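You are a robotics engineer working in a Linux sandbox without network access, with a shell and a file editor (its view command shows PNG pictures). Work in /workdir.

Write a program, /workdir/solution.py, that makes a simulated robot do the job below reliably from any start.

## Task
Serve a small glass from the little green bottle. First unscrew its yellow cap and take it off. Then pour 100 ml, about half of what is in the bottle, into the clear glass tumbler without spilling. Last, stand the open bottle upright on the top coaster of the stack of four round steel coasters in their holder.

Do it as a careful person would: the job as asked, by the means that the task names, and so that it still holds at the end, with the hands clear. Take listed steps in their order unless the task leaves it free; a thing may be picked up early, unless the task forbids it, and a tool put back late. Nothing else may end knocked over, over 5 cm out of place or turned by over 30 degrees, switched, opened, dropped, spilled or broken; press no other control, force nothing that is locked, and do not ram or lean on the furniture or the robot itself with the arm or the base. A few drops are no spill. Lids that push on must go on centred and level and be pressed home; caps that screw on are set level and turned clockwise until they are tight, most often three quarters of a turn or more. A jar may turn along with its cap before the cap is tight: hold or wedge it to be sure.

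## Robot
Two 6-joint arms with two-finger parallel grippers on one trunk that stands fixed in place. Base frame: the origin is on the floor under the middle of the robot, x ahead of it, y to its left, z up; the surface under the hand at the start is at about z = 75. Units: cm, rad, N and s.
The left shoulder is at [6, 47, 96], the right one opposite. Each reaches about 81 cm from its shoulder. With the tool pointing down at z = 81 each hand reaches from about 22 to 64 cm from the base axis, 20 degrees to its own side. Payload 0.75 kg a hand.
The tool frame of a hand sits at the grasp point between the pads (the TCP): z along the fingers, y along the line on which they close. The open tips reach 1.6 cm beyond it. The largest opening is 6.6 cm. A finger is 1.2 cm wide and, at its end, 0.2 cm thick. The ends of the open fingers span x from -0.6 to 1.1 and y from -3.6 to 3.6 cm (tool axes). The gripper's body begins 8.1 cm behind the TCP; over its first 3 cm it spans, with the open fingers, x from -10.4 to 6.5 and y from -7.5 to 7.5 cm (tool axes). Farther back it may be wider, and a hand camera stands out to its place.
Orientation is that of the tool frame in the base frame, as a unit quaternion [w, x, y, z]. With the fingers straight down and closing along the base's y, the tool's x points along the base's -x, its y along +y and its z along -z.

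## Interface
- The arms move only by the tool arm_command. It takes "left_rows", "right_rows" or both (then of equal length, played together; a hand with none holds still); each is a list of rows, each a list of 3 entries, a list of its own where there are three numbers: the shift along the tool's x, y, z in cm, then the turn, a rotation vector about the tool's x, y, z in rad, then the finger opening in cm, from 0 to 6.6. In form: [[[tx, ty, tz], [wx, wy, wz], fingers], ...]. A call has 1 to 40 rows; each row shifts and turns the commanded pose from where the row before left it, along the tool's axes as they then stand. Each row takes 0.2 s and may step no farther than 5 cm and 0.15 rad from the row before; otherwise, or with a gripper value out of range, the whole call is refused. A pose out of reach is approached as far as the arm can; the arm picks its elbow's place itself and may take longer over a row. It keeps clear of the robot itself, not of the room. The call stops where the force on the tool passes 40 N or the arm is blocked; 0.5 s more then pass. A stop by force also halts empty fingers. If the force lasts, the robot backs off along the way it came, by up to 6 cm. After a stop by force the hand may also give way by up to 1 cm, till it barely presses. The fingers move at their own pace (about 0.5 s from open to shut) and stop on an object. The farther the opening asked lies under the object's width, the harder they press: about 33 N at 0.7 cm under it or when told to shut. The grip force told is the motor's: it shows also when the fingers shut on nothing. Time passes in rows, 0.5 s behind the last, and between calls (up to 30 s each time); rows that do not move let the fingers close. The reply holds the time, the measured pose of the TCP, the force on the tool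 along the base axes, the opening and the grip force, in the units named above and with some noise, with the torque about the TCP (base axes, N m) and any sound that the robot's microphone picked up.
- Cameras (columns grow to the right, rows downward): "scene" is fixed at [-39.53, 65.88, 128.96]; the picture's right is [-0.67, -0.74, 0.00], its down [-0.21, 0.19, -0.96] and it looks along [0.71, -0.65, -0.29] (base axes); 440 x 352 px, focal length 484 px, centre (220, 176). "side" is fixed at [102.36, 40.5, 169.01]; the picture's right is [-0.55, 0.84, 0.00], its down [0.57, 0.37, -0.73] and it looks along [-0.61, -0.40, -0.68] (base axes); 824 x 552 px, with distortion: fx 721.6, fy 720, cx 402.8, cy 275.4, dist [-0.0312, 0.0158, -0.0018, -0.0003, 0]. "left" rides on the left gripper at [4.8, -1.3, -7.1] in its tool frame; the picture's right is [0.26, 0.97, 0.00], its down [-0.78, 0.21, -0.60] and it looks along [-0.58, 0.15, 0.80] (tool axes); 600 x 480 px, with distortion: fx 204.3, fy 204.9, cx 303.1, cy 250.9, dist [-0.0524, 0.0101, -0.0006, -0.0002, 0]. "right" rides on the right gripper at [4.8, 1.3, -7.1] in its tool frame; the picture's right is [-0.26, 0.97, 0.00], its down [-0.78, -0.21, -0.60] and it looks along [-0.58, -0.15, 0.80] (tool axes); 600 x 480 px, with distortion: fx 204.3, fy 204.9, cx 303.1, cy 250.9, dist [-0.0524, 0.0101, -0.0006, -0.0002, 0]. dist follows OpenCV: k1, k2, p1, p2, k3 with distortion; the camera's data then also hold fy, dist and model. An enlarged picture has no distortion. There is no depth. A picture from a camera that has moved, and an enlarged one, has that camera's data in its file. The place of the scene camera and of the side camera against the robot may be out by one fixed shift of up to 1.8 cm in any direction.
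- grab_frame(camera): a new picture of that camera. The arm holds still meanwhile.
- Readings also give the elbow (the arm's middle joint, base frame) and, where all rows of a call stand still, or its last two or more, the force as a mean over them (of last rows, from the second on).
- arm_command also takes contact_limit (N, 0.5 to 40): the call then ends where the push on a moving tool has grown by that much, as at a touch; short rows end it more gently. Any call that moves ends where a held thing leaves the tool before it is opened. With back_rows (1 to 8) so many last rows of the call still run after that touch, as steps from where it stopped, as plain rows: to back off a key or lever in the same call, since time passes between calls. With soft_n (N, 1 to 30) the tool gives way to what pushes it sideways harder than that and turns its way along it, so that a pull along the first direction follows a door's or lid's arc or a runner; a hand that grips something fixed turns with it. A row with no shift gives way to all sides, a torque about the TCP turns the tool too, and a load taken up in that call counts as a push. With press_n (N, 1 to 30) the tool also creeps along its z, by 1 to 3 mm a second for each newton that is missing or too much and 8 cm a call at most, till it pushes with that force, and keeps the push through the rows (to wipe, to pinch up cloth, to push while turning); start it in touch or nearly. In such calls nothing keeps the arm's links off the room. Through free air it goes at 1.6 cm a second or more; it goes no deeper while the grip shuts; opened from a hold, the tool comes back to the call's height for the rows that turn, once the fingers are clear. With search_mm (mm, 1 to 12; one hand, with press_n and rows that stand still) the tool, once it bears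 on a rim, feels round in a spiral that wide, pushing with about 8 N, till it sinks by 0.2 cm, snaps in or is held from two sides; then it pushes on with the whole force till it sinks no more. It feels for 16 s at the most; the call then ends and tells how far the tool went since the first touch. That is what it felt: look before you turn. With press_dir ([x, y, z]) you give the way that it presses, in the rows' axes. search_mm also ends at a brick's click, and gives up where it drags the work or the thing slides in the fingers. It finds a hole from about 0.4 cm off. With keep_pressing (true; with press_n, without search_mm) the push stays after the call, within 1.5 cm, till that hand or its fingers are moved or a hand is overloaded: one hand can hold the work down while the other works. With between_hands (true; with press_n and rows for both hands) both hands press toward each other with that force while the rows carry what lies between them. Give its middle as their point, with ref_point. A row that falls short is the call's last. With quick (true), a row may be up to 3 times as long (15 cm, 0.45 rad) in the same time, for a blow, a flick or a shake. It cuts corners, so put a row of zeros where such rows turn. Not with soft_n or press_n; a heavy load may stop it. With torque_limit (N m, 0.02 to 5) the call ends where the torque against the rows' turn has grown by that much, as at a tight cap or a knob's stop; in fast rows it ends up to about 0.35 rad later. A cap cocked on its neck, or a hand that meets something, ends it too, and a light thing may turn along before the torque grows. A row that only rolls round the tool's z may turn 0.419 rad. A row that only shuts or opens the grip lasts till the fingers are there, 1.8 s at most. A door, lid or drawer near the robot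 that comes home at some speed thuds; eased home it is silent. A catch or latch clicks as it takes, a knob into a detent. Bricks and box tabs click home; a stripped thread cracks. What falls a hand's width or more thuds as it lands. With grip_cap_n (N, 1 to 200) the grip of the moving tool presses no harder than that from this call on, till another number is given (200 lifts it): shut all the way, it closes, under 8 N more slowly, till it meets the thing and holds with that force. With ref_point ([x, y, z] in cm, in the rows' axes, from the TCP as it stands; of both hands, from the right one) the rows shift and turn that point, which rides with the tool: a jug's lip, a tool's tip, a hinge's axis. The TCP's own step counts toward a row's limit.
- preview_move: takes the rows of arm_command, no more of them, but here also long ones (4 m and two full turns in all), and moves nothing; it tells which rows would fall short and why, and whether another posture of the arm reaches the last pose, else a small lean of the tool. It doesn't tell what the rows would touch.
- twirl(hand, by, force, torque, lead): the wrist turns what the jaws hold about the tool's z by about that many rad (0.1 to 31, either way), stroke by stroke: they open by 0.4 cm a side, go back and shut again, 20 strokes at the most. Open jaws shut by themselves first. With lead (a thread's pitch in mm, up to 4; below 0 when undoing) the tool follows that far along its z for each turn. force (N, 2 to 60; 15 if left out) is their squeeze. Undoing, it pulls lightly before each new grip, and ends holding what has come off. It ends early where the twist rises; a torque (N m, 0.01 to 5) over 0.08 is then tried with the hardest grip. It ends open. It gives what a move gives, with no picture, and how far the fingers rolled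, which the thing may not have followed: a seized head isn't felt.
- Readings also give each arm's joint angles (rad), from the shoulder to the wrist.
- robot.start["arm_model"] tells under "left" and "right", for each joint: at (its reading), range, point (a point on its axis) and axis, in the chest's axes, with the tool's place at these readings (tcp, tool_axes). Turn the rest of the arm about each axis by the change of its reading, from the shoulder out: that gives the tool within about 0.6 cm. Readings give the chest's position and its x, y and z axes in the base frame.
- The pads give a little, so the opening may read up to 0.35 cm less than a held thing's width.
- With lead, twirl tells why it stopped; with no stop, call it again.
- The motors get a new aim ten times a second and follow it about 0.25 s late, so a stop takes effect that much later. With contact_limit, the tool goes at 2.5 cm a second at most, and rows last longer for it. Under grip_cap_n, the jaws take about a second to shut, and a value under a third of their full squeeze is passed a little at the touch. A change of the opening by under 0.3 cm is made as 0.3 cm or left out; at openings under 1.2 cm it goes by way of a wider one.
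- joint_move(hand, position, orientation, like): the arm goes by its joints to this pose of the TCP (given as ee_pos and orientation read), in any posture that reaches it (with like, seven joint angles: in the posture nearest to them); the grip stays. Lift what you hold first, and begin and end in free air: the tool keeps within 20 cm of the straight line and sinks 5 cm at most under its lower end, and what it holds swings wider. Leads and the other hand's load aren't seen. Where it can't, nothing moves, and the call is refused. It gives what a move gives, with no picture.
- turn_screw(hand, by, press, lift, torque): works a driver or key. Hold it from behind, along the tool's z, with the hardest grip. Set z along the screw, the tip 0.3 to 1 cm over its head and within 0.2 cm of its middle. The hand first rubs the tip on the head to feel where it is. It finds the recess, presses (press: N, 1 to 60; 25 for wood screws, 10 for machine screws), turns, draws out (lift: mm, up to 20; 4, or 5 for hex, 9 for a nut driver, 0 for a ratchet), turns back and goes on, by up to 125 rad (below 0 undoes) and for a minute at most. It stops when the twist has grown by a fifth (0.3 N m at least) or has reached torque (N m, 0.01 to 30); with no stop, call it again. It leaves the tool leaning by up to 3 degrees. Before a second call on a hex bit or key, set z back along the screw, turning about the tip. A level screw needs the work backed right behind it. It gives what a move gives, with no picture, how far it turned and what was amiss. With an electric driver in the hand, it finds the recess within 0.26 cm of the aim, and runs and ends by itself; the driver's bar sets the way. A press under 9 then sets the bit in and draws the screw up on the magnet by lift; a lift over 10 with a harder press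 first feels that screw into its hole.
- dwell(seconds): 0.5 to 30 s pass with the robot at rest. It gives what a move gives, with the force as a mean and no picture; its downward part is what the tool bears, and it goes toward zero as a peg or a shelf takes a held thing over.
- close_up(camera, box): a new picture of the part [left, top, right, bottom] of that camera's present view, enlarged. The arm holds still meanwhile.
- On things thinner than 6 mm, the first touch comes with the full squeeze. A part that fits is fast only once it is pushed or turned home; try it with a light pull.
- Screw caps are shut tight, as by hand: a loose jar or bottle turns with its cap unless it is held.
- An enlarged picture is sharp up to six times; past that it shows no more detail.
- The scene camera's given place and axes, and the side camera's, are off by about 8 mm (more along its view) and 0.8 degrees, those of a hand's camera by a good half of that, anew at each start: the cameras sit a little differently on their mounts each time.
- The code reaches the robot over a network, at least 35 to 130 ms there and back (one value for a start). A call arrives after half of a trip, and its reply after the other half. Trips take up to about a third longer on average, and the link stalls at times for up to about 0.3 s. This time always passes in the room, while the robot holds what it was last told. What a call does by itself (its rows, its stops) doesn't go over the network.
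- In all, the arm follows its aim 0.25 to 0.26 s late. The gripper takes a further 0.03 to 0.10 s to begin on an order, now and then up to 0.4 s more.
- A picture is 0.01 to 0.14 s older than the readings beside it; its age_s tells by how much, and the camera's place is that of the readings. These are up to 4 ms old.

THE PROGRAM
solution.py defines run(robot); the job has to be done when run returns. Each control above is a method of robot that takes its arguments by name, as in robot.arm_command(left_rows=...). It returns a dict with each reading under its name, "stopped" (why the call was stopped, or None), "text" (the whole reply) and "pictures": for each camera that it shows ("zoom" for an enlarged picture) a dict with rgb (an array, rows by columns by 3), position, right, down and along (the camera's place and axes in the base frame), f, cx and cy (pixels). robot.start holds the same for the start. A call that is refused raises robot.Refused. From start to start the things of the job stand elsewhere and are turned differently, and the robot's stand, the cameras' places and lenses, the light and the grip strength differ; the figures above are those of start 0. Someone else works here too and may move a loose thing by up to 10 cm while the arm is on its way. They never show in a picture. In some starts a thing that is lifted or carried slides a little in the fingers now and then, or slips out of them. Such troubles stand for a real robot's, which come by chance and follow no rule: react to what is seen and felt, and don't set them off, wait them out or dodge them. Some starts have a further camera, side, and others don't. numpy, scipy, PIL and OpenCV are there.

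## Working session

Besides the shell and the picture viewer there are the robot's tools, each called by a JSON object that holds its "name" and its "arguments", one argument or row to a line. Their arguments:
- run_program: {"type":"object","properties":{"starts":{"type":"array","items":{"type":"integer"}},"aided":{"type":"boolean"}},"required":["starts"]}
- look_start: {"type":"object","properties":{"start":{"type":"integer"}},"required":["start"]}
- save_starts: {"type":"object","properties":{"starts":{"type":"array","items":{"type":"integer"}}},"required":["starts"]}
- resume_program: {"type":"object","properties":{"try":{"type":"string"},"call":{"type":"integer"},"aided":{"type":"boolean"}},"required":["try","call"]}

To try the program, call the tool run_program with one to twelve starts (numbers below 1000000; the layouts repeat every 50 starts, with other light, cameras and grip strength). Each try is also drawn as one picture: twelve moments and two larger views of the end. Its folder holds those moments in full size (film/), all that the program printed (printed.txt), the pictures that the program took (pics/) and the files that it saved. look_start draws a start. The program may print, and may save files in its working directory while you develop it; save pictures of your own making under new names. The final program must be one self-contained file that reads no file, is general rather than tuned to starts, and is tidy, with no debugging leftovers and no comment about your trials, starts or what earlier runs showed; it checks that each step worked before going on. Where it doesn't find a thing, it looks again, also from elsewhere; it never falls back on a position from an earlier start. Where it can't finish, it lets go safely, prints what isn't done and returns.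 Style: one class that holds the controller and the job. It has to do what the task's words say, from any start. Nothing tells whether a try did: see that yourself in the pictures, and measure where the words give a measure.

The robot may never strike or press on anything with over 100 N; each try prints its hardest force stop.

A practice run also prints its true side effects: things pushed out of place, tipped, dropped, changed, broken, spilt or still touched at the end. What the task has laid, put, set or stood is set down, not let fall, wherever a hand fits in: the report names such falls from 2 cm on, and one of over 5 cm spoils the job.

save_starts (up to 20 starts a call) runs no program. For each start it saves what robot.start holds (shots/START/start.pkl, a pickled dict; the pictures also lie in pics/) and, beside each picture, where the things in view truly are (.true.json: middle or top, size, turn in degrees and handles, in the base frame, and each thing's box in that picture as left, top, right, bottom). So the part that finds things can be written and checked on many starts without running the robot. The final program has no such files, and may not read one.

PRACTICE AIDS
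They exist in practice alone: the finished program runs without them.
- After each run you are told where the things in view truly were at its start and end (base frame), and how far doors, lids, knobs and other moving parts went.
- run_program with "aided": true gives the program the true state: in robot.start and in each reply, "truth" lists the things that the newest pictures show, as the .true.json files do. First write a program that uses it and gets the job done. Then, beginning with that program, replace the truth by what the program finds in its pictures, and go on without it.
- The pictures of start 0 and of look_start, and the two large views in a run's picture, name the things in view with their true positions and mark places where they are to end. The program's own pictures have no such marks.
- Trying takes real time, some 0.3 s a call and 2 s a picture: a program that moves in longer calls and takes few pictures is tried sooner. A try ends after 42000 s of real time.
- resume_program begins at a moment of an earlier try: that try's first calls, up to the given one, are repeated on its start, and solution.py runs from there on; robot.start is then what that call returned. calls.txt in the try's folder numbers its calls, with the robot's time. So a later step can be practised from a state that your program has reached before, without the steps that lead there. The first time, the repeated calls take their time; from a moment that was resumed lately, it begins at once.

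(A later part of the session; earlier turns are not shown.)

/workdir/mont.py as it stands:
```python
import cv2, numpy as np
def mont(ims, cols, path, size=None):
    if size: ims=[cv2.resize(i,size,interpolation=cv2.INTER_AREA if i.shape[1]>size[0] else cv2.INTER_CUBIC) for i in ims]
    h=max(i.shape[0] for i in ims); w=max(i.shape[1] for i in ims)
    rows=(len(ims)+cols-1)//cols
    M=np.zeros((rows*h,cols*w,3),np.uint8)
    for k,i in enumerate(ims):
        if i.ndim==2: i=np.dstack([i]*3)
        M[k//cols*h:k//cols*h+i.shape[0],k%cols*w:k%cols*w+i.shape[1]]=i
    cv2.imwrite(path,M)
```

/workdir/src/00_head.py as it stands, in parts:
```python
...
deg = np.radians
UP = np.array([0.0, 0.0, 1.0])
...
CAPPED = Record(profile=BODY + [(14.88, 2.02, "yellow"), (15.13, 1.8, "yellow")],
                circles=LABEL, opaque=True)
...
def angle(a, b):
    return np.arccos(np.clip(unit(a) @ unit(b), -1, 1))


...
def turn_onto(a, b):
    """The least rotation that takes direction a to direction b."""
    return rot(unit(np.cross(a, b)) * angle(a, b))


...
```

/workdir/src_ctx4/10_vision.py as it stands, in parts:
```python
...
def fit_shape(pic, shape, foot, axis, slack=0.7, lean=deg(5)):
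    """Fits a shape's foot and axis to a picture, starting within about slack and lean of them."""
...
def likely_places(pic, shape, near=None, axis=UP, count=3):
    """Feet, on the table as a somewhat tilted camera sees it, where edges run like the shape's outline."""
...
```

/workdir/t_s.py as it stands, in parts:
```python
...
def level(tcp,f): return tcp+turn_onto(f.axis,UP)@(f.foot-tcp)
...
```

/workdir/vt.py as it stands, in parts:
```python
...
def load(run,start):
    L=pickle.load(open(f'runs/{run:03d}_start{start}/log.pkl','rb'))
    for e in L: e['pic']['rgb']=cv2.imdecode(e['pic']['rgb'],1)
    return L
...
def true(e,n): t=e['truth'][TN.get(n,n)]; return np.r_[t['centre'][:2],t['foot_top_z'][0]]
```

{"name": "run_program", "arguments": {
  "starts": [0,8,15,25],
  "aided": true
}}

```text
start 0: the program ran to its end; ended at 136 s after 89 calls; force stops 0; side effects: smoothie bottle is still touched; picture: runs/016_start0/film.png
truly, at the start (base frame, cm): smoothie bottle middle [49.3, 3.4, 82.4], turned 49.0 degrees; tumbler middle [44.4, -10.3, 79.6], turned 45.0 degrees; steel coaster middle [46.0, 14.0, 77.7], turned -90.0 degrees; lid middle [49.3, 3.4, 89.4], turned 49.0 degrees; paper tissue middle [27.3, 37.5, 87.3], its own corners [[26.3, 39.9, 81.0], [28.1, 34.9, 81.0], [28.4, 34.6, 93.5], [26.4, 40.6, 93.5]], 5% lying open; steel coaster middle [46.0, 14.0, 77.0], turned -90.0 degrees; steel coaster middle [46.0, 14.0, 76.3], turned -90.0 degrees; steel coaster middle [46.0, 14.0, 75.6], turned -90.0 degrees; coaster holder middle [46.0, 14.0, 76.8], turned -90.0 degrees; tissue box middle [27.2, 37.5, 81.4], turned -70.0 degrees; marble paperweight middle [63.5, 21.9, 78.6], turned -80.0 degrees
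truly, at the end (base frame, cm): smoothie bottle middle [45.1, 13.0, 93.3], turned 39.0 degrees; tumbler middle [44.4, -10.3, 79.6], turned 45.0 degrees; steel coaster middle [46.0, 14.0, 77.7], turned -90.0 degrees; lid middle [44.4, 13.8, 100.3], turned 39.0 degrees; steel coaster middle [46.0, 14.0, 77.0], turned -90.0 degrees; steel coaster middle [46.0, 14.0, 76.3], turned -90.0 degrees; steel coaster middle [46.0, 14.0, 75.6], turned -90.0 degrees; coaster holder middle [46.0, 14.0, 76.8], turned -90.0 degrees; marble paperweight middle [63.5, 21.9, 78.6], turned -80.0 degrees; paper tissue middle [27.3, 37.5, 87.3], its own corners [[26.3, 39.9, 81.0], [28.1, 34.9, 81.0], [28.4, 34.6, 93.5], [26.4, 40.6, 93.5]], 5% lying open; tissue box middle [27.2, 37.5, 81.4], turned -70.0 degrees; near keyboard escape key middle [75.9, 11.3, 77.2], slid to -0.0 (shut 0.0, open 0.4); near keyboard accent key middle [75.9, 8.8, 77.1], slid to -0.0 (shut 0.0, open 0.4); near keyboard tab key middle [76.4, 6.9, 77.0], slid to -0.0 (shut 0.0, open 0.4); near keyboard caps key middle [76.7, 5.1, 77.0], slid to -0.0 (shut 0.0, open 0.4); near keyboard one key middle [77.8, 8.9, 77.1], slid to -0.0 (shut 0.0, open 0.4)
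truly, parts that move: near keyboard escape key slides from 0 (shut) to 4 (open) mm: -0 at the start, -0 to -0 on the way, -0 at the end; near keyboard accent key slides from 0 (shut) to 4 (open) mm: -0 at the start, -0 to -0 on the way, -0 at the end; near keyboard tab key slides from 0 (shut) to 4 (open) mm: -0 at the start, -0 to -0 on the way, -0 at the end; near keyboard caps key slides from 0 (shut) to 4 (open) mm: -0 at the start, -0 to -0 on the way, -0 at the end; near keyboard ctrl key slides from 0 (shut) to 4 (open) mm: -0 at the start, -0 to -0 on the way, -0 at the end; near keyboard shift key slides from 0 (shut) to 4 (open) mm: -0 at the start, -0 to -0 on the way, -0 at the end; near keyboard fn key slides from 0 (shut) to 4 (open) mm: -0 at the start, -0 to -0 on the way, -0 at the end; near keyboard one key slides from 0 (shut) to 4 (open) mm: -0 at the start, -0 to -0 on the way, -0 at the end
FAILED

start 8: the program ran to its end; ended at 69 s after 51 calls; force stops 0; side effects: smoothie bottle is still touched; picture: runs/016_start8/film.png
truly, at the start (base frame, cm): smoothie bottle middle [47.6, -3.8, 82.4], turned -130.0 degrees; tumbler middle [58.9, -1.6, 79.6], turned 49.0 degrees; steel coaster middle [46.0, 14.0, 77.7], turned -90.0 degrees; lid middle [47.6, -3.8, 89.4], turned -130.0 degrees; paper tissue middle [27.3, 37.5, 87.3], its own corners [[26.3, 39.9, 81.0], [28.1, 34.9, 81.0], [28.4, 34.6, 93.5], [26.4, 40.6, 93.5]], 5% lying open; steel coaster middle [46.0, 14.0, 77.0], turned -90.0 degrees; steel coaster middle [46.0, 14.0, 76.3], turned -90.0 degrees; steel coaster middle [46.0, 14.0, 75.6], turned -90.0 degrees; coaster holder middle [46.0, 14.0, 76.8], turned -90.0 degrees; tissue box middle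 [27.2, 37.5, 81.4], turned -70.0 degrees; marble paperweight middle [68.0, 16.0, 78.6], turned -80.0 degrees
truly, at the end (base frame, cm): smoothie bottle middle [39.3, 6.1, 82.6], turned -120.0 degrees; tumbler middle [58.9, -1.6, 79.6], turned 49.0 degrees; steel coaster middle [46.0, 14.0, 77.7], turned -90.0 degrees; lid middle [39.2, 5.7, 89.6], turned -120.0 degrees; steel coaster middle [46.0, 14.0, 77.0], turned -90.0 degrees; steel coaster middle [46.0, 14.0, 76.3], turned -90.0 degrees; steel coaster middle [46.0, 14.0, 75.6], turned -90.0 degrees; coaster holder middle [46.0, 14.0, 76.8], turned -90.0 degrees; paper tissue middle [27.3, 37.5, 87.3], its own corners [[26.3, 39.9, 81.0], [28.1, 34.9, 81.0], [28.4, 34.6, 93.5], [26.4, 40.6, 93.5]], 5% lying open; marble paperweight middle [68.0, 16.0, 78.6], turned -80.0 degrees; tissue box middle [27.2, 37.5, 81.4], turned -70.0 degrees; near keyboard escape key middle [80.4, 5.4, 77.2], slid to -0.0 (shut 0.0, open 0.4); near keyboard accent key middle [80.4, 2.9, 77.1], slid to -0.0 (shut 0.0, open 0.4); near keyboard tab key middle [80.9, 1.0, 77.0], slid to -0.0 (shut 0.0, open 0.4); near keyboard caps key middle [81.2, -0.8, 77.0], slid to -0.0 (shut 0.0, open 0.4); potted ivy middle [37.0, 58.2, 84.1], turned -90.0 degrees
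truly, parts that move: desk lamp arm turns from 0 (shut) to 60 (open) degrees: -0 at the start, -0 to -0 on the way, -0 at the end; wooden lamp tag turns from -8 (shut) to 68 (open) degrees: -0 at the start, -0 to -0 on the way, -0 at the end; near keyboard ctrl key slides from 0 (shut) to 4 (open) mm: -0 at the start, -0 to -0 on the way, -0 at the end; near keyboard caps key slides from 0 (shut) to 4 (open) mm: -0 at the start, -0 to -0 on the way, -0 at the end; near keyboard accent key slides from 0 (shut) to 4 (open) mm: -0 at the start, -0 to -0 on the way, -0 at the end; near keyboard tab key slides from 0 (shut) to 4 (open) mm: -0 at the start, -0 to -0 on the way, -0 at the end; near keyboard escape key slides from 0 (shut) to 4 (open) mm: -0 at the start, -0 to -0 on the way, -0 at the end; near keyboard shift key slides from 0 (shut) to 4 (open) mm: -0 at the start, -0 to -0 on the way, -0 at the end
FAILED

start 15: the program ran to its end; ended at 148 s after 100 calls; force stops 0; side effects: none; picture: runs/016_start15/film.png
truly, at the start (base frame, cm): smoothie bottle middle [43.0, 4.7, 82.4], turned 123.0 degrees; tumbler middle [59.1, 0.9, 79.6], turned -168.0 degrees; steel coaster middle [46.0, 19.0, 77.7], turned -90.0 degrees; lid middle [43.0, 4.7, 89.4], turned 123.0 degrees; paper tissue middle [27.3, 42.5, 87.3], its own corners [[26.3, 44.9, 81.0], [28.1, 39.9, 81.0], [28.4, 39.6, 93.5], [26.4, 45.6, 93.5]], 5% lying open; steel coaster middle [46.0, 19.0, 77.0], turned -90.0 degrees; steel coaster middle [46.0, 19.0, 76.3], turned -90.0 degrees; tissue box middle [27.2, 42.5, 81.4], turned -70.0 degrees; steel coaster middle [46.0, 19.0, 75.6], turned -90.0 degrees; coaster holder middle [46.0, 19.0, 76.8], turned -90.0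 degrees
truly, at the end (base frame, cm): smoothie bottle middle [46.4, 18.8, 85.5], turned 149.0 degrees; tumbler middle [59.1, 0.9, 79.6], turned -168.0 degrees; steel coaster middle [46.0, 18.8, 77.7], turned -91.0 degrees; lid middle [46.4, 18.8, 92.5], turned 149.0 degrees; steel coaster middle [46.0, 18.9, 77.0], turned -90.0 degrees; steel coaster middle [46.0, 18.9, 76.3], turned -90.0 degrees; steel coaster middle [46.0, 19.0, 75.6], turned -90.0 degrees; coaster holder middle [46.0, 19.0, 76.8], turned -90.0 degrees; paper tissue middle [27.3, 42.5, 87.3], its own corners [[26.3, 44.9, 81.0], [28.1, 39.9, 81.0], [28.4, 39.6, 93.5], [26.4, 45.6, 93.5]], 5% lying open; tissue box middle [27.2, 42.5, 81.4], turned -70.0 degrees; marble paperweight middle [63.5, 30.3, 78.6], turned -80.0 degrees; near keyboard ctrl key middle [76.3, 9.6, 76.9], slid to -0.0 (shut 0.0, open 0.4)
truly, parts that move: near keyboard accent key slides from 0 (shut) to 4 (open) mm: -0 at the start, -0 to -0 on the way, -0 at the end; near keyboard ctrl key slides from 0 (shut) to 4 (open) mm: -0 at the start, -0 to -0 on the way, -0 at the end; near keyboard tab key slides from 0 (shut) to 4 (open) mm: -0 at the start, -0 to -0 on the way, -0 at the end; near keyboard escape key slides from 0 (shut) to 4 (open) mm: -0 at the start, -0 to -0 on the way, -0 at the end; near keyboard caps key slides from 0 (shut) to 4 (open) mm: -0 at the start, -0 to -0 on the way, -0 at the end; near keyboard shift key slides from 0 (shut) to 4 (open) mm: -0 at the start, -0 to -0 on the way, -0 at the end; near keyboard fn key slides from 0 (shut) to 4 (open) mm: -0 at the start, -0 to -0 on the way, -0 at the end; near keyboard alt key slides from 0 (shut) to 4 (open) mm: -0 at the start, -0 to -0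 on the way, -0 at the end

start 25: the program ran to its end; ended at 187 s after 126 calls; force stops 0; side effects: none; picture: runs/016_start25/film.png
truly, at the start (base frame, cm): smoothie bottle middle [42.2, -6.5, 82.4], turned -54.0 degrees; tumbler middle [57.4, -10.9, 79.6], turned 151.0 degrees; steel coaster middle [46.0, 14.0, 77.7], turned -90.0 degrees; lid middle [42.2, -6.5, 89.4], turned -54.0 degrees; steel coaster middle [46.0, 14.0, 77.0], turned -90.0 degrees; steel coaster middle [46.0, 14.0, 76.3], turned -90.0 degrees; steel coaster middle [46.0, 14.0, 75.6], turned -90.0 degrees; coaster holder middle [46.0, 14.0, 76.8], turned -90.0 degrees; paper tissue middle [27.3, 37.5, 87.3], its own corners [[26.3, 39.9, 81.0], [28.1, 34.9, 81.0], [28.4, 34.6, 93.5], [26.4, 40.6, 93.5]], 5% lying open; tissue box middle [27.2, 37.5, 81.4], turned -70.0 degrees
truly, at the end (base frame, cm): smoothie bottle middle [45.9, 13.8, 85.5], turned -13.0 degrees; tumbler middle [57.4, -10.9, 79.6], turned 151.0 degrees; steel coaster middle [45.9, 13.9, 77.7], turned -90.0 degrees; lid middle [45.9, 13.8, 92.5], turned -12.0 degrees; steel coaster middle [45.9, 14.0, 77.0], turned -90.0 degrees; steel coaster middle [46.0, 14.0, 76.3], turned -90.0 degrees; steel coaster middle [46.0, 14.0, 75.6], turned -90.0 degrees; paper tissue middle [27.3, 37.5, 87.3], its own corners [[26.3, 39.9, 81.0], [28.1, 34.9, 81.0], [28.4, 34.6, 93.5], [26.4, 40.6, 93.5]], 5% lying open; coaster holder middle [46.0, 14.0, 76.8], turned -90.0 degrees; tissue box middle [27.2, 37.5, 81.4], turned -70.0 degrees; marble paperweight middle [68.8, 16.0, 78.6], turned -80.0 degrees; potted ivy middle [37.0, 58.2, 84.1], turned -90.0 degrees
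truly, parts that move: near keyboard ctrl key slides from 0 (shut) to 4 (open) mm: -0 at the start, -0 to -0 on the way, -0 at the end; near keyboard caps key slides from 0 (shut) to 4 (open) mm: -0 at the start, -0 to -0 on the way, -0 at the end; near keyboard accent key slides from 0 (shut) to 4 (open) mm: -0 at the start, -0 to -0 on the way, -0 at the end; near keyboard tab key slides from 0 (shut) to 4 (open) mm: -0 at the start, -0 to -0 on the way, -0 at the end; near keyboard shift key slides from 0 (shut) to 4 (open) mm: -0 at the start, -0 to -0 on the way, -0 at the end; near keyboard escape key slides from 0 (shut) to 4 (open) mm: -0 at the start, -0 to -0 on the way, -0 at the end; steel waste bin lid turns from 0 (shut) to 95 (open) degrees: -0 at the start, -0 to -0 on the way, -0 at the end; near keyboard function one key slides from 0 (shut) to 4 (open) mm: -0 at the start, -0 to -0 on the way, -0 at the end
```

```bash
cd /workdir; for s in 0 8; do echo == $s; grep -v "^  File\|^    " runs/016_start$s/notes.txt | sed 's/ w[0-9]* p/ p/' | tail -n +9 | cut -c1-230; done
```

```text
== 0
[13.9 p12] survey tumbler [ 0.28 -0.1 ] coasters [0.6  0.41] bottle [ 1.34 -0.62]
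[24.4 p13]  see l bottle q0.62 e[ 0.9   1.03 -0.45] a3.1
[24.4 p14]  see l tumbler q0.53 e[ 1.21  1.22 -0.17] a2.8
[32.5 p15]  see l bottle q0.63 e[ 0.96  2.09 -0.81] a1.7
[35.0 p16]  see l bottle q0.60 e[ 0.93  1.92 -0.79] a1.9 0.42
[36.5 p17]  see l bottle q0.60 e[ 0.91  1.75 -0.78] a1.3 0.40 0.40
[42.0 p17]  fingers left 4.0 5.0 at [50.55  4.76 82.23] moved [-0.01 -0.03  0.04] B[49.3, 3.4, 82.4] tilt 0 lid [49.3, 3.4, 89.4]
[42.0 p17] TAKE_BOTTLE  L [50.55  4.76 82.23] [ 1.09  1.4  -0.95 -0.92  0.51] helper [ 27.93 -19.29 108.19] B[49.3, 3.4, 82.4] tilt 0
[48.0 p17] CARRY  L [34.24 -3.53 85.57] [ 0.88  1.75  0.02 -0.87 -0.04] helper [ 27.92 -19.3  108.22] B[32.5, -4.4, 85.5] tilt 0
[54.3 p17]  lower left [34.24 -3.53 85.57] [34.31 -3.8  82.52] [3.3, -9.5, 7.4]
[54.3 p17] STAND_AT  L [34.31 -3.8  82.52] [ 0.98  1.71  0.02 -0.95 -0.03] helper [ 27.88 -19.3  108.26] B[32.5, -4.7, 82.4] tilt 0
[61.3 p18]  see r bottle q0.48 e[-0.09 -0.52 -0.21] a2.9 0.41
[63.7 p19]  see r bottle q0.67 e[ 0.17 -0.12  0.26] a3.2 0.43
[67.7 p19]  fingers right 2.8 3.88 at [32.46 -4.85 90.41] moved [0.   0.04 0.01] B[32.5, -4.6, 82.4] tilt 0 lid [32.5, -4.6, 89.4]
[67.7 p19] GRIP_CAP  L [34.27 -3.74 82.52] [ 0.98  1.71  0.02 -0.95 -0.03] helper [32.46 -4.85 90.41] B[32.5, -4.6, 82.4] tilt 0
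[68.9 p20]  fingers right 5.6 5.58 at [32.39 -4.78 90.39] moved [-0.07  0.07 -0.02] B[32.5, -4.6, 82.4] tilt 0 lid [32.5, -4.5, 89.4]
[71.8 p20] UNCAP  L [34.3  -3.72 82.52] [ 0.98  1.71  0.02 -0.95 -0.04] helper [ 28.51 -11.4   97.09] B[32.5, -4.6, 82.4] tilt 0
[76.3 p20] CARRY  L [30.74  8.95 87.44] [ 0.65  2.25 -0.01 -1.13 -0.02] helper [ 28.42 -11.48  97.09] B[29.1, 8.0, 87.3] tilt 1
[93.8 p20]  force right 32 [34.04 -2.92 76.77] [ 1.    1.03  1.07 -0.    1.04 -1.59]
[94.7 p20]  lower right [33.98 -2.97 78.98] [34.05 -2.91 76.78] [-1.4, -4.6, 24.6]
[96.0 p20]  fingers right 5.6 5.54 at [34.28 -2.42 76.89] moved [0.23 0.49 0.11] B[29.1, 8.2, 87.7] tilt 1 lid [29.2, 8.3, 94.7]
[98.8 p20] PUT_CAP_DOWN  L [30.78  9.12 87.81] [ 0.64  2.25 -0.01 -1.13 -0.02] helper [33.78 -3.22 94.8 ] B[29.2, 8.2, 87.7] tilt 1
[103.0 p21]  see r tumbler q0.43 e[ 1.25 -0.51  0.73] a2.5
[103.0 p21] WATCH  L [30.79  9.12 87.86] [ 0.64  2.25 -0.01 -1.13 -0.02] helper [ 42.04 -28.3   96.59] B[29.2, 8.2, 87.7] tilt 1
[108.7 p21] CARRY  L [ 35.78 -16.44  91.07] [ 1.01  1.17  0.02 -0.38 -0.03] helper [ 41.96 -28.32  96.41] B[34.2, -17.1, 91.0] tilt 2
[111.5 p22]  refit tumbler q0.44 [ 0.04 -0.02  0.02] 0.2
[111.5 p23]  cmp tumbler q0.55 dplace [0.73 0.51 0.14] daxis 2.7 tilt 28.1 mid [-8.28 -5.69 15.81] true (array([-7.9, -6.4, 16.1]), 29)
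[113.8 p24]  refit tumbler q0.45 [ 0.01 -0.   -0.01] 0.1
[113.8 p25]  cmp tumbler q0.53 dplace [-0.08  0.43 -0.15] daxis 4.4 tilt 40.7 mid [-6.27 -5.1  14.26] true (array([-6.1, -5.5, 14.4]), 42)
[115.8 p26]  cmp tumbler q0.50 dplace [ 0.09 -0.17  0.01] daxis 2.2 tilt 60.5 mid [-6.11 -4.33 12.87] true (array([-6. , -4.9, 13. ]), 63)
[115.8 p26] q [-1.06  1.12  1.16 -0.01 -0.61 -1.13] [0.6, -0.6, 1.3]
[117.8 p27]  cmp tumbler q0.57 dplace [ 0.15 -0.04 -0.05] daxis 1.7 tilt 82.7 mid [-6.44 -4.63 12.84] true (array([-6.2, -5.2, 13. ]), 84)
[117.8 p27] q [-1.06  1.15  1.14  0.01 -0.66 -1.51] [-7.5, 15.7, 3.9]
[120.7 p28]  cmp tumbler q0.50 dplace [-0.16  0.18  0.07] daxis 0.7 tilt 41.6 mid [-6.2  -4.87 12.69] true (array([-6.1, -5.3, 12.8]), 44)
[123.7 p29] POUR  L [ 36.42 -15.72  87.64] [ 1.15  1.18  0.02 -0.74 -0.08] helper [ 41.93 -28.38  96.22] B[34.6, -16.5, 87.5] tilt 11
[132.3 p29] CARRY  L [46.41 14.3  93.23] [ 0.64  1.98 -0.48 -1.03  0.15] helper [ 41.91 -28.38  96.16] B[45.1, 12.9, 93.3] tilt 9
[136.0 p30]  see r coasters q0.57 e[ 1.09 -0.91  0.28] a4.1 0.57
[136.0 p30] WATCH  L [46.43 14.37 93.29] [ 0.63  1.99 -0.49 -1.03  0.15] helper [38.44 -1.   98.99] B[45.1, 13.0, 93.3] tilt 9
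[136.0 p31] Traceback (most recent call last):
RuntimeError: the right hand does not see the bottle

== 8
[25.7 p17]  see l tumbler q0.56 e[1.18 0.61 0.84] a3.1 0.53 0.48
[25.7 p17] survey coasters [0.08 0.29] bottle [-0.54 -0.25] tumbler [0.26 0.37]
[31.1 p18]  see r bottle q0.63 e[-0.08 -0.29 -0.47] a1.0
[31.1 p19]  see r tumbler
[36.1 p20]  see r bottle q0.52 e[-0.57  0.22 -0.98] a2.0
[39.6 p21]  see r bottle q0.56 e[-0.47  0.33 -0.86] a2.0 0.44
[42.2 p22]  see r bottle q0.55 e[-0.32  0.33 -0.74] a1.5
[45.6 p22]  fingers right 4.0 5.1 at [47.43 -3.26 81.73] moved [ 0.11 -0.01 -0.08] B[47.6, -3.7, 82.4] tilt 0 lid [47.6, -3.7, 89.4]
[45.6 p22] TAKE_BOTTLE  R [47.43 -3.26 81.73] [ 1.02  1.61  0.01 -0.85  0.02] helper [ 45.43  26.3  109.26] B[47.6, -3.7, 82.4] tilt 0
[49.4 p22] CARRY  R [39.23  6.66 85.15] [ 0.98  1.51 -0.   -0.72  0.02] helper [ 45.44  26.3  109.24] B[39.4, 6.2, 82.4] tilt 1
[51.0 p22]  lower right [39.23  6.66 85.15] [39.35  6.77 85.23] [-2.4, -2.9, 12.5]
[51.0 p22] STAND_AT  R [39.35  6.77 85.23] [ 0.99  1.5  -0.   -0.74  0.02] helper [ 45.44  26.3  109.23] B[39.4, 6.3, 82.5] tilt 2
[56.1 p23]  see l bottle q0.61 e[-0.12 -0.83  0.21] a6.5 0.46
[57.8 p23]  force left 31 [38.98  5.42 93.57] [-0.87  0.93  0.67 -0.09  1.62  2.87]
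[57.8 p24]  see l bottle q0.63 e[-0.16 -0.17  0.08] a4.6 0.42
[62.8 p24]  fingers left 2.8 3.93 at [39.22  5.98 90.24] moved [0.15 0.21 0.06] B[39.5, 6.3, 82.4] tilt 0 lid [39.5, 6.3, 89.4]
[62.8 p24] GRIP_CAP  R [39.38  6.75 85.2 ] [ 0.99  1.5   0.01 -0.73  0.02] helper [39.22  5.98 90.24] B[39.5, 6.3, 82.4] tilt 0
[64.3 p25]  fingers left 5.6 5.63 at [39.01  5.76 90.2 ] moved [-0.21 -0.22 -0.04] B[39.5, 6.3, 82.4] tilt 0 lid [39.5, 6.3, 89.4]
[67.3 p25] UNCAP  R [39.34  6.79 85.18] [ 0.99  1.5   0.01 -0.73  0.01] helper [33.98 11.97 97.26] B[39.5, 6.3, 82.4] tilt 0
[69.4 p25] Traceback (most recent call last):
RuntimeError: the bottle has slipped out of the fingers
```

```bash
cd /workdir && for s in 15 25; do echo == $s; grep -v "^  File\|^    " runs/016_start$s/notes.txt | sed 's/ w[0-9]* p/ p/' | tail -n +9 | cut -c1-200; done
```

```text
== 15
[14.5 p12] survey tumbler [0.55 0.83] coasters [-0.34  0.87] bottle [-0.2  -0.01]
[24.4 p13]  see l bottle q0.60 e[ 0.61  0.6  -0.53] a1.5 0.57
[24.4 p14]  see l tumbler q0.44 e[ 0.49  1.17 -0.56] a0.8
[29.2 p15]  see l bottle q0.58 e[ 0.69  0.85 -0.72] a1.7 0.48 0.44
[30.9 p16]  see l bottle q0.62 e[ 0.69  0.74 -0.67] a1.6 0.50
[32.3 p17]  see l bottle q0.62 e[ 0.73  0.62 -0.61] a1.3
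[35.7 p17]  fingers left 4.0 5.02 at [43.89  4.95 81.74] moved [ 0.13 -0.06 -0.06] B[43.0, 4.7, 82.4] tilt 0 lid [43.0, 4.7, 89.4]
[35.7 p17] TAKE_BOTTLE  L [43.89  4.95 81.74] [ 0.97  1.77  0.02 -0.96 -0.04] helper [ 27.86 -19.25 107.97] B[43.0, 4.7, 82.4] tilt 0
[40.0 p17] CARRY  L [36.26 -4.   85.06] [ 0.91  1.68 -0.01 -0.83 -0.02] helper [ 27.84 -19.25 108.01] B[35.3, -4.2, 85.8] tilt 1
[46.9 p17]  lower left [36.26 -4.   85.06] [36.48 -4.17 81.68] [4.5, -2.8, 6.9]
[46.9 p17] STAND_AT  L [36.48 -4.17 81.68] [ 1.02  1.64 -0.01 -0.91 -0.02] helper [ 27.86 -19.27 108.05] B[35.5, -4.4, 82.4] tilt 1
[53.9 p18]  see r bottle q0.54 e[ 0.19 -0.24 -0.55] a1.2
[55.4 p19]  see r bottle q0.55 e[-0.08  0.23  0.13] a2.7
[58.4 p19]  fingers right 2.8 3.94 at [35.53 -4.29 90.26] moved [-0.04  0.05 -0.03] B[35.5, -4.4, 82.4] tilt 0 lid [35.5, -4.4, 89.4]
[58.4 p19] GRIP_CAP  L [36.49 -4.17 81.65] [ 1.02  1.64 -0.   -0.91 -0.02] helper [35.53 -4.29 90.26] B[35.5, -4.4, 82.4] tilt 0
[60.2 p20]  fingers right 5.6 5.63 at [35.53 -4.33 90.22] moved [ 0.   -0.04 -0.04] B[35.5, -4.4, 82.4] tilt 0 lid [35.5, -4.4, 89.4]
[63.1 p20] UNCAP  L [36.46 -4.18 81.65] [ 1.02  1.64 -0.   -0.9  -0.02] helper [ 30.91 -11.06  96.98] B[35.5, -4.4, 82.4] tilt 0
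[67.8 p20] CARRY  L [30.94  8.52 87.55] [ 0.65  2.23  0.01 -1.12 -0.04] helper [ 30.83 -11.1   96.98] B[30.1, 8.4, 88.2] tilt 1
[86.7 p20]  lower right [36.31 -3.86 78.91] [36.29 -3.84 76.68] [-10.8, -14.4, 11.2]
[88.9 p20]  fingers right 5.6 5.57 at [36.21 -3.65 76.72] moved [-0.08  0.19  0.04] B[30.0, 8.5, 88.6] tilt 2 lid [30.0, 8.8, 95.6]
[91.7 p20] PUT_CAP_DOWN  L [30.92  8.69 87.93] [ 0.64  2.24  0.01 -1.13 -0.04] helper [36.29 -4.13 95.77] B[30.0, 8.5, 88.6] tilt 2
[96.4 p21]  see r tumbler q0.49 e[-0.73  0.2  -0.21] a1.4
[96.4 p21] WATCH  L [30.93  8.67 87.99] [ 0.64  2.24  0.01 -1.13 -0.04] helper [ 56.49 -16.99  96.48] B[30.1, 8.5, 88.7] tilt 2
[101.8 p21] CARRY  L [49.71 -7.08 91.03] [ 0.99  1.2  -0.   -0.4  -0.03] helper [ 56.49 -17.05  96.29] B[48.6, -7.0, 91.5] tilt 1
[104.6 p22]  refit tumbler q0.48 [-0.01  0.08  0.06] 0.2
[104.6 p23]  cmp tumbler q0.50 dplace [ 1.54 -0.21 -0.52] daxis 2.4 tilt 27.8 mid [-7.5  -6.55 16.45] true (array([-7.7, -6.4, 16.6]), 30)
[106.8 p24]  refit tumbler q0.44 [-0.   -0.01 -0.  ] 0.0
[106.8 p25]  cmp tumbler q0.48 dplace [ 0.05 -0.13  0.13] daxis 0.9 tilt 42.3 mid [-5.21 -6.01 13.74] true (array([-5.3, -6. , 13.9]), 44)
[108.6 p26]  cmp tumbler q0.51 dplace [ 0.01 -0.03 -0.14] daxis 0.9 tilt 58.4 mid [-4.81 -5.96 12.84] true (array([-4.9, -5.9, 12.9]), 61)
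[108.6 p26] q [-0.81  1.14  1.06 -0.   -0.43 -1.1 ] [-16.0, 16.7, 2.0]
[110.5 p27]  cmp tumbler q0.54 dplace [-0.01 -0.03  0.12] daxis 0.9 tilt 81.1 mid [-4.81 -6.01 12.79] true (array([-4.9, -6. , 12.9]), 83)
[110.5 p27] q [-0.81  1.14  1.06  0.01 -0.43 -1.5 ] [-11.6, 12.0, 1.1]
[113.5 p28]  cmp tumbler q0.50 dplace [0.05 0.07 0.01] daxis 0.3 tilt 41.6 mid [-5.05 -6.07 12.55] true (array([-5.2, -6.1, 12.8]), 43)
[116.6 p29] POUR  L [51.82 -7.52 87.57] [ 1.14  1.09  0.01 -0.54 -0.04] helper [ 56.49 -17.07  95.97] B[50.7, -7.4, 88.0] tilt 5
[126.1 p29] CARRY  L [45.86 20.16 93.3 ] [ 0.49  2.12 -0.55 -0.9   0.23] helper [ 56.49 -17.07  95.86] B[44.5, 20.0, 93.4] tilt 4
[129.3 p30]  see r coasters q0.53 e[-0.66  0.29 -0.14] a1.0 0.52
[129.3 p30] WATCH  L [45.85 20.21 93.39] [ 0.49  2.12 -0.55 -0.91  0.23] helper [37.51  4.27 99.49] B[44.5, 20.0, 93.5] tilt 4
[129.3 p31]  cmp coasters q0.59 dplace [ 2.2   0.09 -0.44] daxis 3.0 tilt 4.0 mid [-1.68  0.82 18.63] true (array([-1.5,  1. , 18.5]), 4)
[132.2 p32]  cmp coasters q0.57 dplace [ 0.01  0.09 -0.13] daxis 1.2 tilt 1.5 mid [ 0.07 -0.11 13.72] true (array([ 0.3,  0.2, 13.5]), 0)
[133.5 p33]  cmp coasters q0.57 dplace [ 0.09 -0.08  0.45] daxis 4.2 tilt 4.0 mid [-0.12  0.17 11.46] true (array([ 0. ,  0.4, 11.2]), 3)
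[139.5 p33]  lower left [47.66 19.19 86.46] [47.91 18.99 85.68] [5.5, -3.7, 10.4]
[139.5 p34]  cmp coasters q0.54 dplace [-0.06 -0.1  -0.04] daxis 1.1 tilt 0.6 mid [ 0.32 -0.3  10.64] true (array([ 0.4, -0.2, 10.4]), 0)
[142.1 p34]  fingers left 6.6 6.58 at [47.87 18.98 85.69] moved [-0.04 -0.01  0.01] B[46.4, 18.8, 85.5] tilt 0 lid [46.4, 18.8, 92.5]
[147.8 p34] LET_GO  L [ 27.83  19.11 108.09] [-0.21  1.86  0.25  0.87 -0.41] helper [37.49  4.25 98.94] B[46.4, 18.8, 85.5] tilt 0
[147.8 p34] STAND_ON_COASTERS  L [ 27.83  19.11 108.09] [-0.21  1.86  0.25  0.87 -0.41] helper [37.49  4.25 98.94] B[46.4, 18.8, 85.5] tilt 0
== 25
[14.4 p12] survey tumbler [-0.07 -1.02] coasters [ 0.73 -0.47] bottle [-0.08 -0.05]
[24.0 p13]  see r bottle q0.70 e[ 0.13 -0.41  0.2 ] a2.3
[24.0 p14]  see r tumbler q0.50 e[ 0.51 -0.59  0.43] a2.7
[29.2 p15]  see r bottle q0.63 e[-0.77  0.22 -0.48] a4.9 0.41 0.40
[32.5 p16]  see r bottle q0.64 e[-0.75  0.33 -0.1 ] a4.4
[34.0 p17]  see r bottle q0.64 e[-0.6   0.36 -0.23] a4.5 0.40
[37.3 p17]  fingers right 4.0 5.08 at [41.81 -5.76 82.07] moved [ 0.07  0.07 -0.03] B[42.2, -6.5, 82.4] tilt 0 lid [42.2, -6.5, 89.4]
[37.3 p17] TAKE_BOTTLE  R [41.81 -5.76 82.07] [ 0.94  1.85  0.01 -1.03  0.07] helper [ 27.9   19.38 108.02] B[42.2, -6.5, 82.4] tilt 0
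[41.7 p17] CARRY  R [38.89  5.54 85.29] [ 0.97  1.57 -0.01 -0.78  0.07] helper [ 27.88  19.38 108.04] B[39.3, 4.8, 85.6] tilt 2
[47.9 p17]  lower right [38.89  5.54 85.29] [39.02  5.69 82.16] [-1.0, -0.7, 10.0]
[47.9 p17] STAND_AT  R [39.02  5.69 82.16] [ 1.06  1.53 -0.01 -0.85  0.07] helper [ 27.88  19.39 108.07] B[39.5, 5.0, 82.4] tilt 1
[55.7 p18]  see l bottle q0.61 e[-0.16  0.3  -0.37] a1.2
[57.9 p19]  see l bottle q0.63 e[0.57 0.12 0.25] a5.3
[61.0 p19]  fingers left 2.8 3.94 at [39.94  5.31 90.47] moved [0.13 0.07 0.  ] B[39.5, 5.0, 82.4] tilt 0 lid [39.5, 4.9, 89.4]
[61.0 p19] GRIP_CAP  R [39.05  5.7  82.13] [ 1.06  1.52 -0.01 -0.85  0.08] helper [39.94  5.31 90.47] B[39.5, 5.0, 82.4] tilt 0
[62.4 p20]  fingers left 5.6 5.64 at [39.96  5.33 90.42] moved [ 0.02  0.02 -0.05] B[39.5, 5.0, 82.4] tilt 0 lid [39.5, 5.0, 89.4]
[65.9 p20] UNCAP  R [39.04  5.72 82.13] [ 1.06  1.52 -0.01 -0.85  0.07] helper [34.75 11.52 97.09] B[39.5, 5.0, 82.4] tilt 0
[71.2 p20] CARRY  R [31.2 -8.9 87.4] [ 0.67  2.24  0.   -1.15  0.06] helper [34.72 11.57 97.09] B[31.6, -9.6, 87.7] tilt 1
[90.2 p20]  lower left [39.06  5.5  78.83] [39.07  5.33 76.64] [-3.0, -0.7, 20.5]
[92.4 p20]  fingers left 5.6 5.56 at [39.12  5.36 76.68] moved [0.05 0.03 0.04] B[31.6, -9.8, 88.1] tilt 2 lid [31.4, -9.9, 95.1]
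[95.2 p20] PUT_CAP_DOWN  R [31.2  -9.09 87.84] [ 0.66  2.24  0.   -1.16  0.06] helper [39.2   5.34 95.17] B[31.6, -9.8, 88.1] tilt 2
[105.3 p21]  see l tumbler q0.56 e[-0.49  0.08 -0.26] a2.3
[105.3 p21] WATCH  R [31.23 -9.07 87.96] [ 0.65  2.24  0.   -1.16  0.06] helper [54.52  7.79 95.98] B[31.6, -9.8, 88.3] tilt 2
[110.0 p21] CARRY  R [48.98 -2.04 91.6 ] [ 0.8   1.58  0.   -0.62  0.07] helper [54.54  7.85 95.6 ] B[49.3, -2.8, 91.9] tilt 1
[112.8 p22]  refit tumbler q0.50 [ 0.05 -0.25 -0.  ] 0.5
[112.8 p23]  cmp tumbler q0.57 dplace [-0.24  0.28 -0.7 ] daxis 1.7 tilt 30.3 mid [-5.22  7.08 16.71] true (array([-5.5,  6.5, 16.5]), 30)
[115.1 p24]  refit tumbler q0.43 [-0.1   0.29 -0.11] 0.3
[115.1 p25]  cmp tumbler q0.58 dplace [0.04 0.41 0.09] daxis 0.8 tilt 42.1 mid [-4.58  6.08 13.68] true (array([-4.8,  5.8, 13.5]), 42)
[117.0 p26]  cmp tumbler q0.59 dplace [-0.06  0.21  0.1 ] daxis 1.0 tilt 57.7 mid [-4.33  6.05 12.75] true (array([-4.6,  5.9, 12.5]), 58)
[117.0 p26] q [ 0.75  0.92  1.52  0.01 -0.64  1.1 ] [-11.8, -11.0, 3.7]
[119.4 p27]  cmp tumbler q0.56 dplace [-0.01  0.01  0.16] daxis 1.2 tilt 79.9 mid [-4.48  6.39 12.41] true (array([-4.7,  6.1, 12.2]), 80)
[119.4 p27] q [ 0.75  0.92  1.51 -0.01 -0.61  1.51] [-6.9, -8.6, -2.3]
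[122.1 p28]  cmp tumbler q0.61 dplace [ 0.04 -0.35 -0.38] daxis 0.4 tilt 40.9 mid [-4.71  6.7  12.66] true (array([-5. ,  6.3, 12.3]), 40)
[125.2 p29] POUR  R [48.88 -1.48 87.24] [ 0.9   1.55 -0.01 -0.65  0.05] helper [54.52  7.88 95.32] B[49.2, -2.2, 87.6] tilt 2
[133.0 p29] CARRY  R [35.72 -1.08 85.94] [ 0.81  1.88  0.01 -0.92  0.05] helper [ 27.93  19.39 108.76] B[36.2, -1.8, 86.2] tilt 1
[139.4 p29]  lower right [35.72 -1.08 85.94] [35.91 -0.92 82.12] [0.3, -3.1, 12.9]
[139.4 p29] STAND_AT  R [35.91 -0.92 82.12] [ 0.94  1.84  0.01 -1.02  0.06] helper [ 27.86  19.42 108.72] B[36.3, -1.7, 82.4] tilt 1
[140.8 p29]  fingers right 6.6 6.56 at [35.46 -0.96 81.1 ] moved [-0.45 -0.04 -1.02] B[36.4, -1.7, 82.4] tilt 0 lid [36.4, -1.7, 89.4]
[146.7 p29] LET_GO  R [ 28.18 -19.5  108.28] [-0.27  1.92 -0.11  0.74  0.14] helper [ 27.83  19.45 108.74] B[36.4, -1.7, 82.4] tilt 0
[148.5 p30]  see l bottle q0.66 e[-0.08  0.6  -0.37] a2.9 0.53
[148.5 p31]  see l tumbler q0.52 e[ 0.75 -1.1  -1.65] a2.9
[153.7 p32]  see l bottle q0.62 e[ 0.54  0.48 -1.06] a3.4 0.46 0.38
[155.4 p33]  see l bottle q0.60 e[ 0.67  0.37 -0.8 ] a3.1
[157.0 p34]  see l bottle q0.56 e[ 0.69  0.33 -0.74] a3.2 0.49
[160.9 p34]  fingers left 4.0 5.08 at [37.26 -1.67 81.74] moved [-0.04 -0.06  0.03] B[36.4, -1.7, 82.4] tilt 0 lid [36.4, -1.7, 89.4]
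[160.9 p34] TAKE_BOTTLE  L [37.26 -1.67 81.74] [ 0.97  1.72 -0.01 -0.9   0.07] helper [ 28.16 -19.54 108.65] B[36.4, -1.7, 82.4] tilt 0
[166.7 p34] CARRY  L [46.9  13.45 93.  ] [ 0.58  1.93 -0.58 -0.8   0.38] helper [ 28.17 -19.57 108.73] B[46.1, 13.5, 93.6] tilt 1
[170.1 p35]  see r coasters q0.59 e[ 0.24 -0.4  -0.11] a2.4
[170.1 p35] WATCH  L [46.89 13.54 93.08] [ 0.58  1.93 -0.58 -0.8   0.38] helper [38.75 -2.13 97.64] B[46.1, 13.6, 93.7] tilt 1
[170.1 p36]  cmp coasters q0.62 dplace [ 0.56  0.53 -0.79] daxis 0.7 tilt 0.8 mid [ 0.09 -0.6  18.67] true (array([ 0.1, -0.4, 18.7]), 1)
[173.1 p37]  cmp coasters q0.62 dplace [-0.02  0.08 -0.07] daxis 0.5 tilt 0.3 mid [ 0.11  0.13 13.59] true (array([ 0.1,  0.3, 13.5]), 0)
[174.3 p38]  cmp coasters q0.61 dplace [ 0.04  0.08 -0.05] daxis 1.2 tilt 1.0 mid [-0.15 -0.15 11.89] true (array([-0.1,  0.1, 11.8]), 0)
[178.6 p38]  lower left [46.67 14.14 85.52] [46.83 14.04 84.8 ] [1.9, 1.6, 8.2]
[178.6 p39]  cmp coasters q0.59 dplace [ 0.01 -0.15  0.17] daxis 1.0 tilt 0.4 mid [ 0.01 -0.11 10.33] true (array([ 0. ,  0. , 10.4]), 1)
[180.3 p39]  fingers left 6.6 6.56 at [46.4  14.16 83.78] moved [-0.43  0.12 -1.02] B[45.9, 13.8, 85.5] tilt 0 lid [45.9, 13.8, 92.5]
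[186.5 p39] LET_GO  L [ 28.05  19.19 108.06] [-0.21  1.85  0.24  0.87 -0.4 ] helper [38.79 -2.23 97.19] B[45.9, 13.8, 85.5] tilt 0
[186.5 p39] STAND_ON_COASTERS  L [ 28.05  19.19 108.06] [-0.21  1.85  0.24  0.87 -0.4 ] helper [38.79 -2.23 97.19] B[45.9, 13.8, 85.5] tilt 0
```

```bash
cd /workdir && cat pics.py; python pics.py "16 0 [26,27,28,29,30];16 8 [23];16 25 [22,26,28]" 3 0.66 fit
```

```text
from vt import *
ims=[]
for spec in sys.argv[1].split(';'):
    run,st,idx=spec.split(' ',2); L=load(int(run),int(st))
    for j in eval(idx):
        if j>=len(L): continue
        e=L[j]; im=image(e['pic'])
        if len(sys.argv)>4:
            for n,f in e.get('fits',[]): draw(e['pic'],SH[n],f,im)
        ims.append(label(im,f"s{st} {j} {e['hand'][0]} {e['tag']} t{e['t']}",float(sys.argv[3]) if len(sys.argv)>3 else 0.66))
mont(ims,int(sys.argv[2]) if len(sys.argv)>2 else 4,'v/h.png')
```

View /workdir/v/h.png

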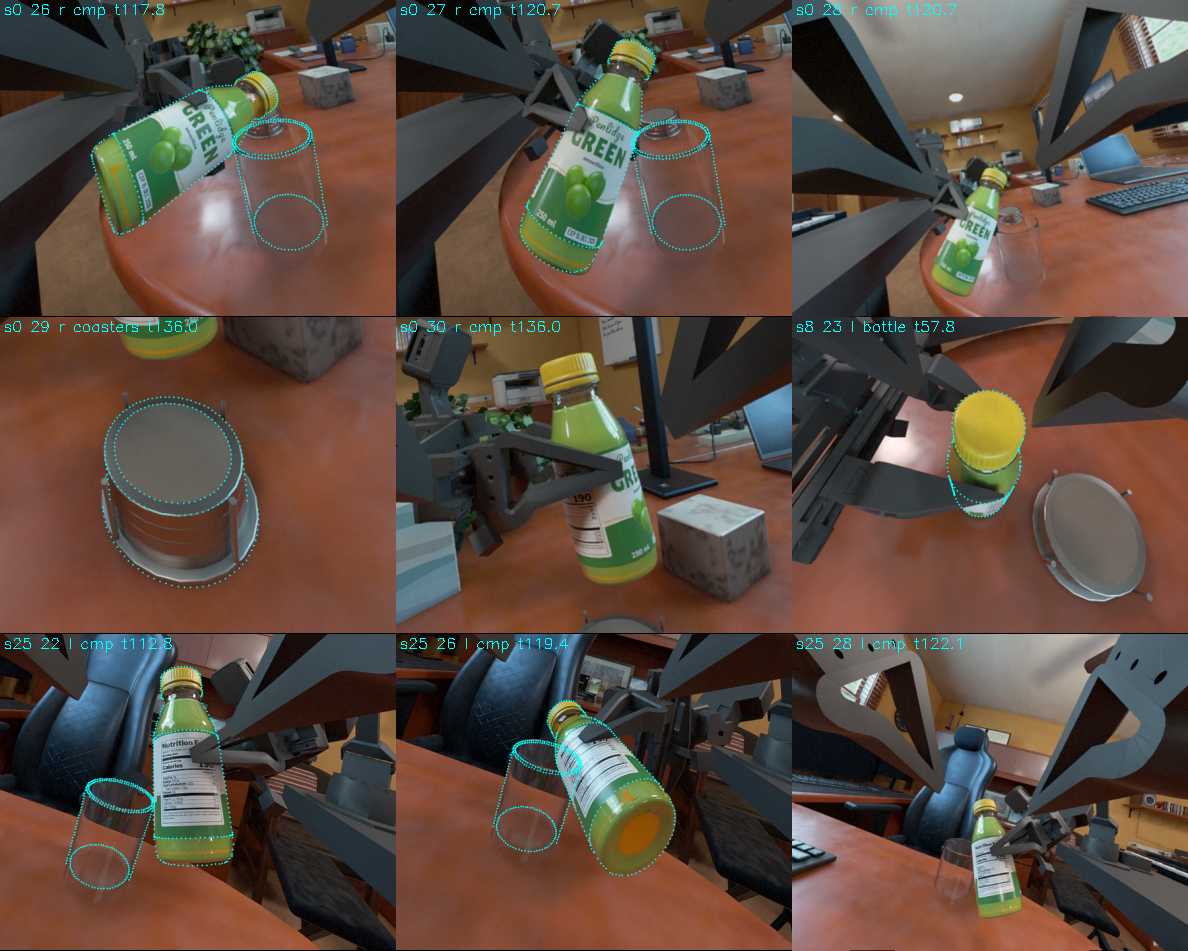

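```bash
cd /workdir && cat > t_x.py <<'EOF'
from vt import *
L=load(16,0); e=L[30]; pic=e['pic']; thing=L[29]['fits'][0][1]
p,R=e['pose']['left']; level=turn_onto(thing.axis,UP); axis=R@e['held']; foot=thing.foot+level.T@(p-7.6*axis-e['places']['coasters'])
print('expected',foot,level.T@axis,'dist',np.linalg.norm(foot-pic['position']), 'coasters axis', thing.axis)
for sc,f in likely_places(pic,CAPPED,foot,level.T@axis):
    for lean in (5,8):
        r=fit_shape(pic,CAPPED,f,level.T@axis,0.8,deg(lean)); print(round(sc,2),f,round(r.quality,2),r.foot,r.axis,np.degrees(angle(r.axis,level.T@axis)))
r2=fit_shape(pic,CAPPED,r.foot,r.axis,0.8); print(r2)
for j in (22,24,25,26,27): 
    e=L[j]; print(j,e['held'])
print(L[30]['held'])
import json
N={}
for f in glob.glob('shots/*/pics/*.true.json'):
    j=json.load(open(f)); j=j if isinstance(j,list) else j.get('things',j)
    for t in j:
        if 'key' not in t['name'] and 'centre' in t and 'foot_top_z' in t and t['foot_top_z'][1]>80: N.setdefault(t['name'],[]).append(t['centre']+t['size']+t['foot_top_z'])
for n,v in N.items(): v=np.array(v); print(n,v.min(0)[:2],v.max(0)[:2],v[0][3:])
EOF
python t_x.py
```

```text
expected [45.61 14.69 86.01] [ 0.06 -0.02  1.  ] dist 27.91913955641842 coasters axis [ 0.06 -0.03  1.  ]
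0.25 [47.34 15.59 83.89] 0.31 [47.13 15.26 84.44] [ 0.02 -0.1   0.99] 5.349649602510775
0.25 [47.34 15.59 83.89] 0.31 [47.15 15.27 84.44] [ 0.02 -0.11  0.99] 5.679620745478619
0.13 [51.17  9.19 85.08] 0.24 [50.52  8.18 85.39] [0.1  0.02 0.99] 3.1450987330927003
0.13 [51.17  9.19 85.08] 0.22 [50.58  8.28 85.3 ] [0.11 0.03 0.99] 3.984490617304823
0.11 [41.99 18.66 86.28] 0.16 [41.89 18.11 86.24] [ 0.06 -0.04  1.  ] 1.5031541670559778
0.11 [41.99 18.66 86.28] 0.16 [41.88 18.01 86.06] [ 0.06 -0.02  1.  ] 0.3518646257840245
namespace(foot=array([42.76, 20.93, 86.45]), axis=array([ 0.11, -0.04,  0.99]), quality=np.float64(0.20059689260513786))
22 [-0.98 -0.02 -0.2 ]
24 [-0.98 -0.05 -0.17]
25 [-0.99 -0.08 -0.09]
26 [-1.   -0.08 -0.06]
27 [-1.   -0.06 -0.08]
[-0.99 -0.07 -0.07]
smoothie bottle [ 33.1 -11.5] [49.3  9.5] [ 5.6  5.6 14.8 75.  89.8]
tumbler [ 43.8 -11.5] [59.7  8. ] [ 8.   7.8  9.2 75.  84.2]
lid [ 33.1 -11.5] [49.3  9.5] [ 4.1  4.1  1.5 88.6 90.1]
tissue box [27.2 37.5] [27.2 42.5] [11.4 11.4 12.8 75.  87.8]
marble paperweight [57.1 10.3] [68.  29.2] [ 8.5  8.5  7.2 75.  82.2]
potted ivy [37.  58.2] [37.  63.2] [ 41.7  37.1  36.4  65.9 102.3]
```

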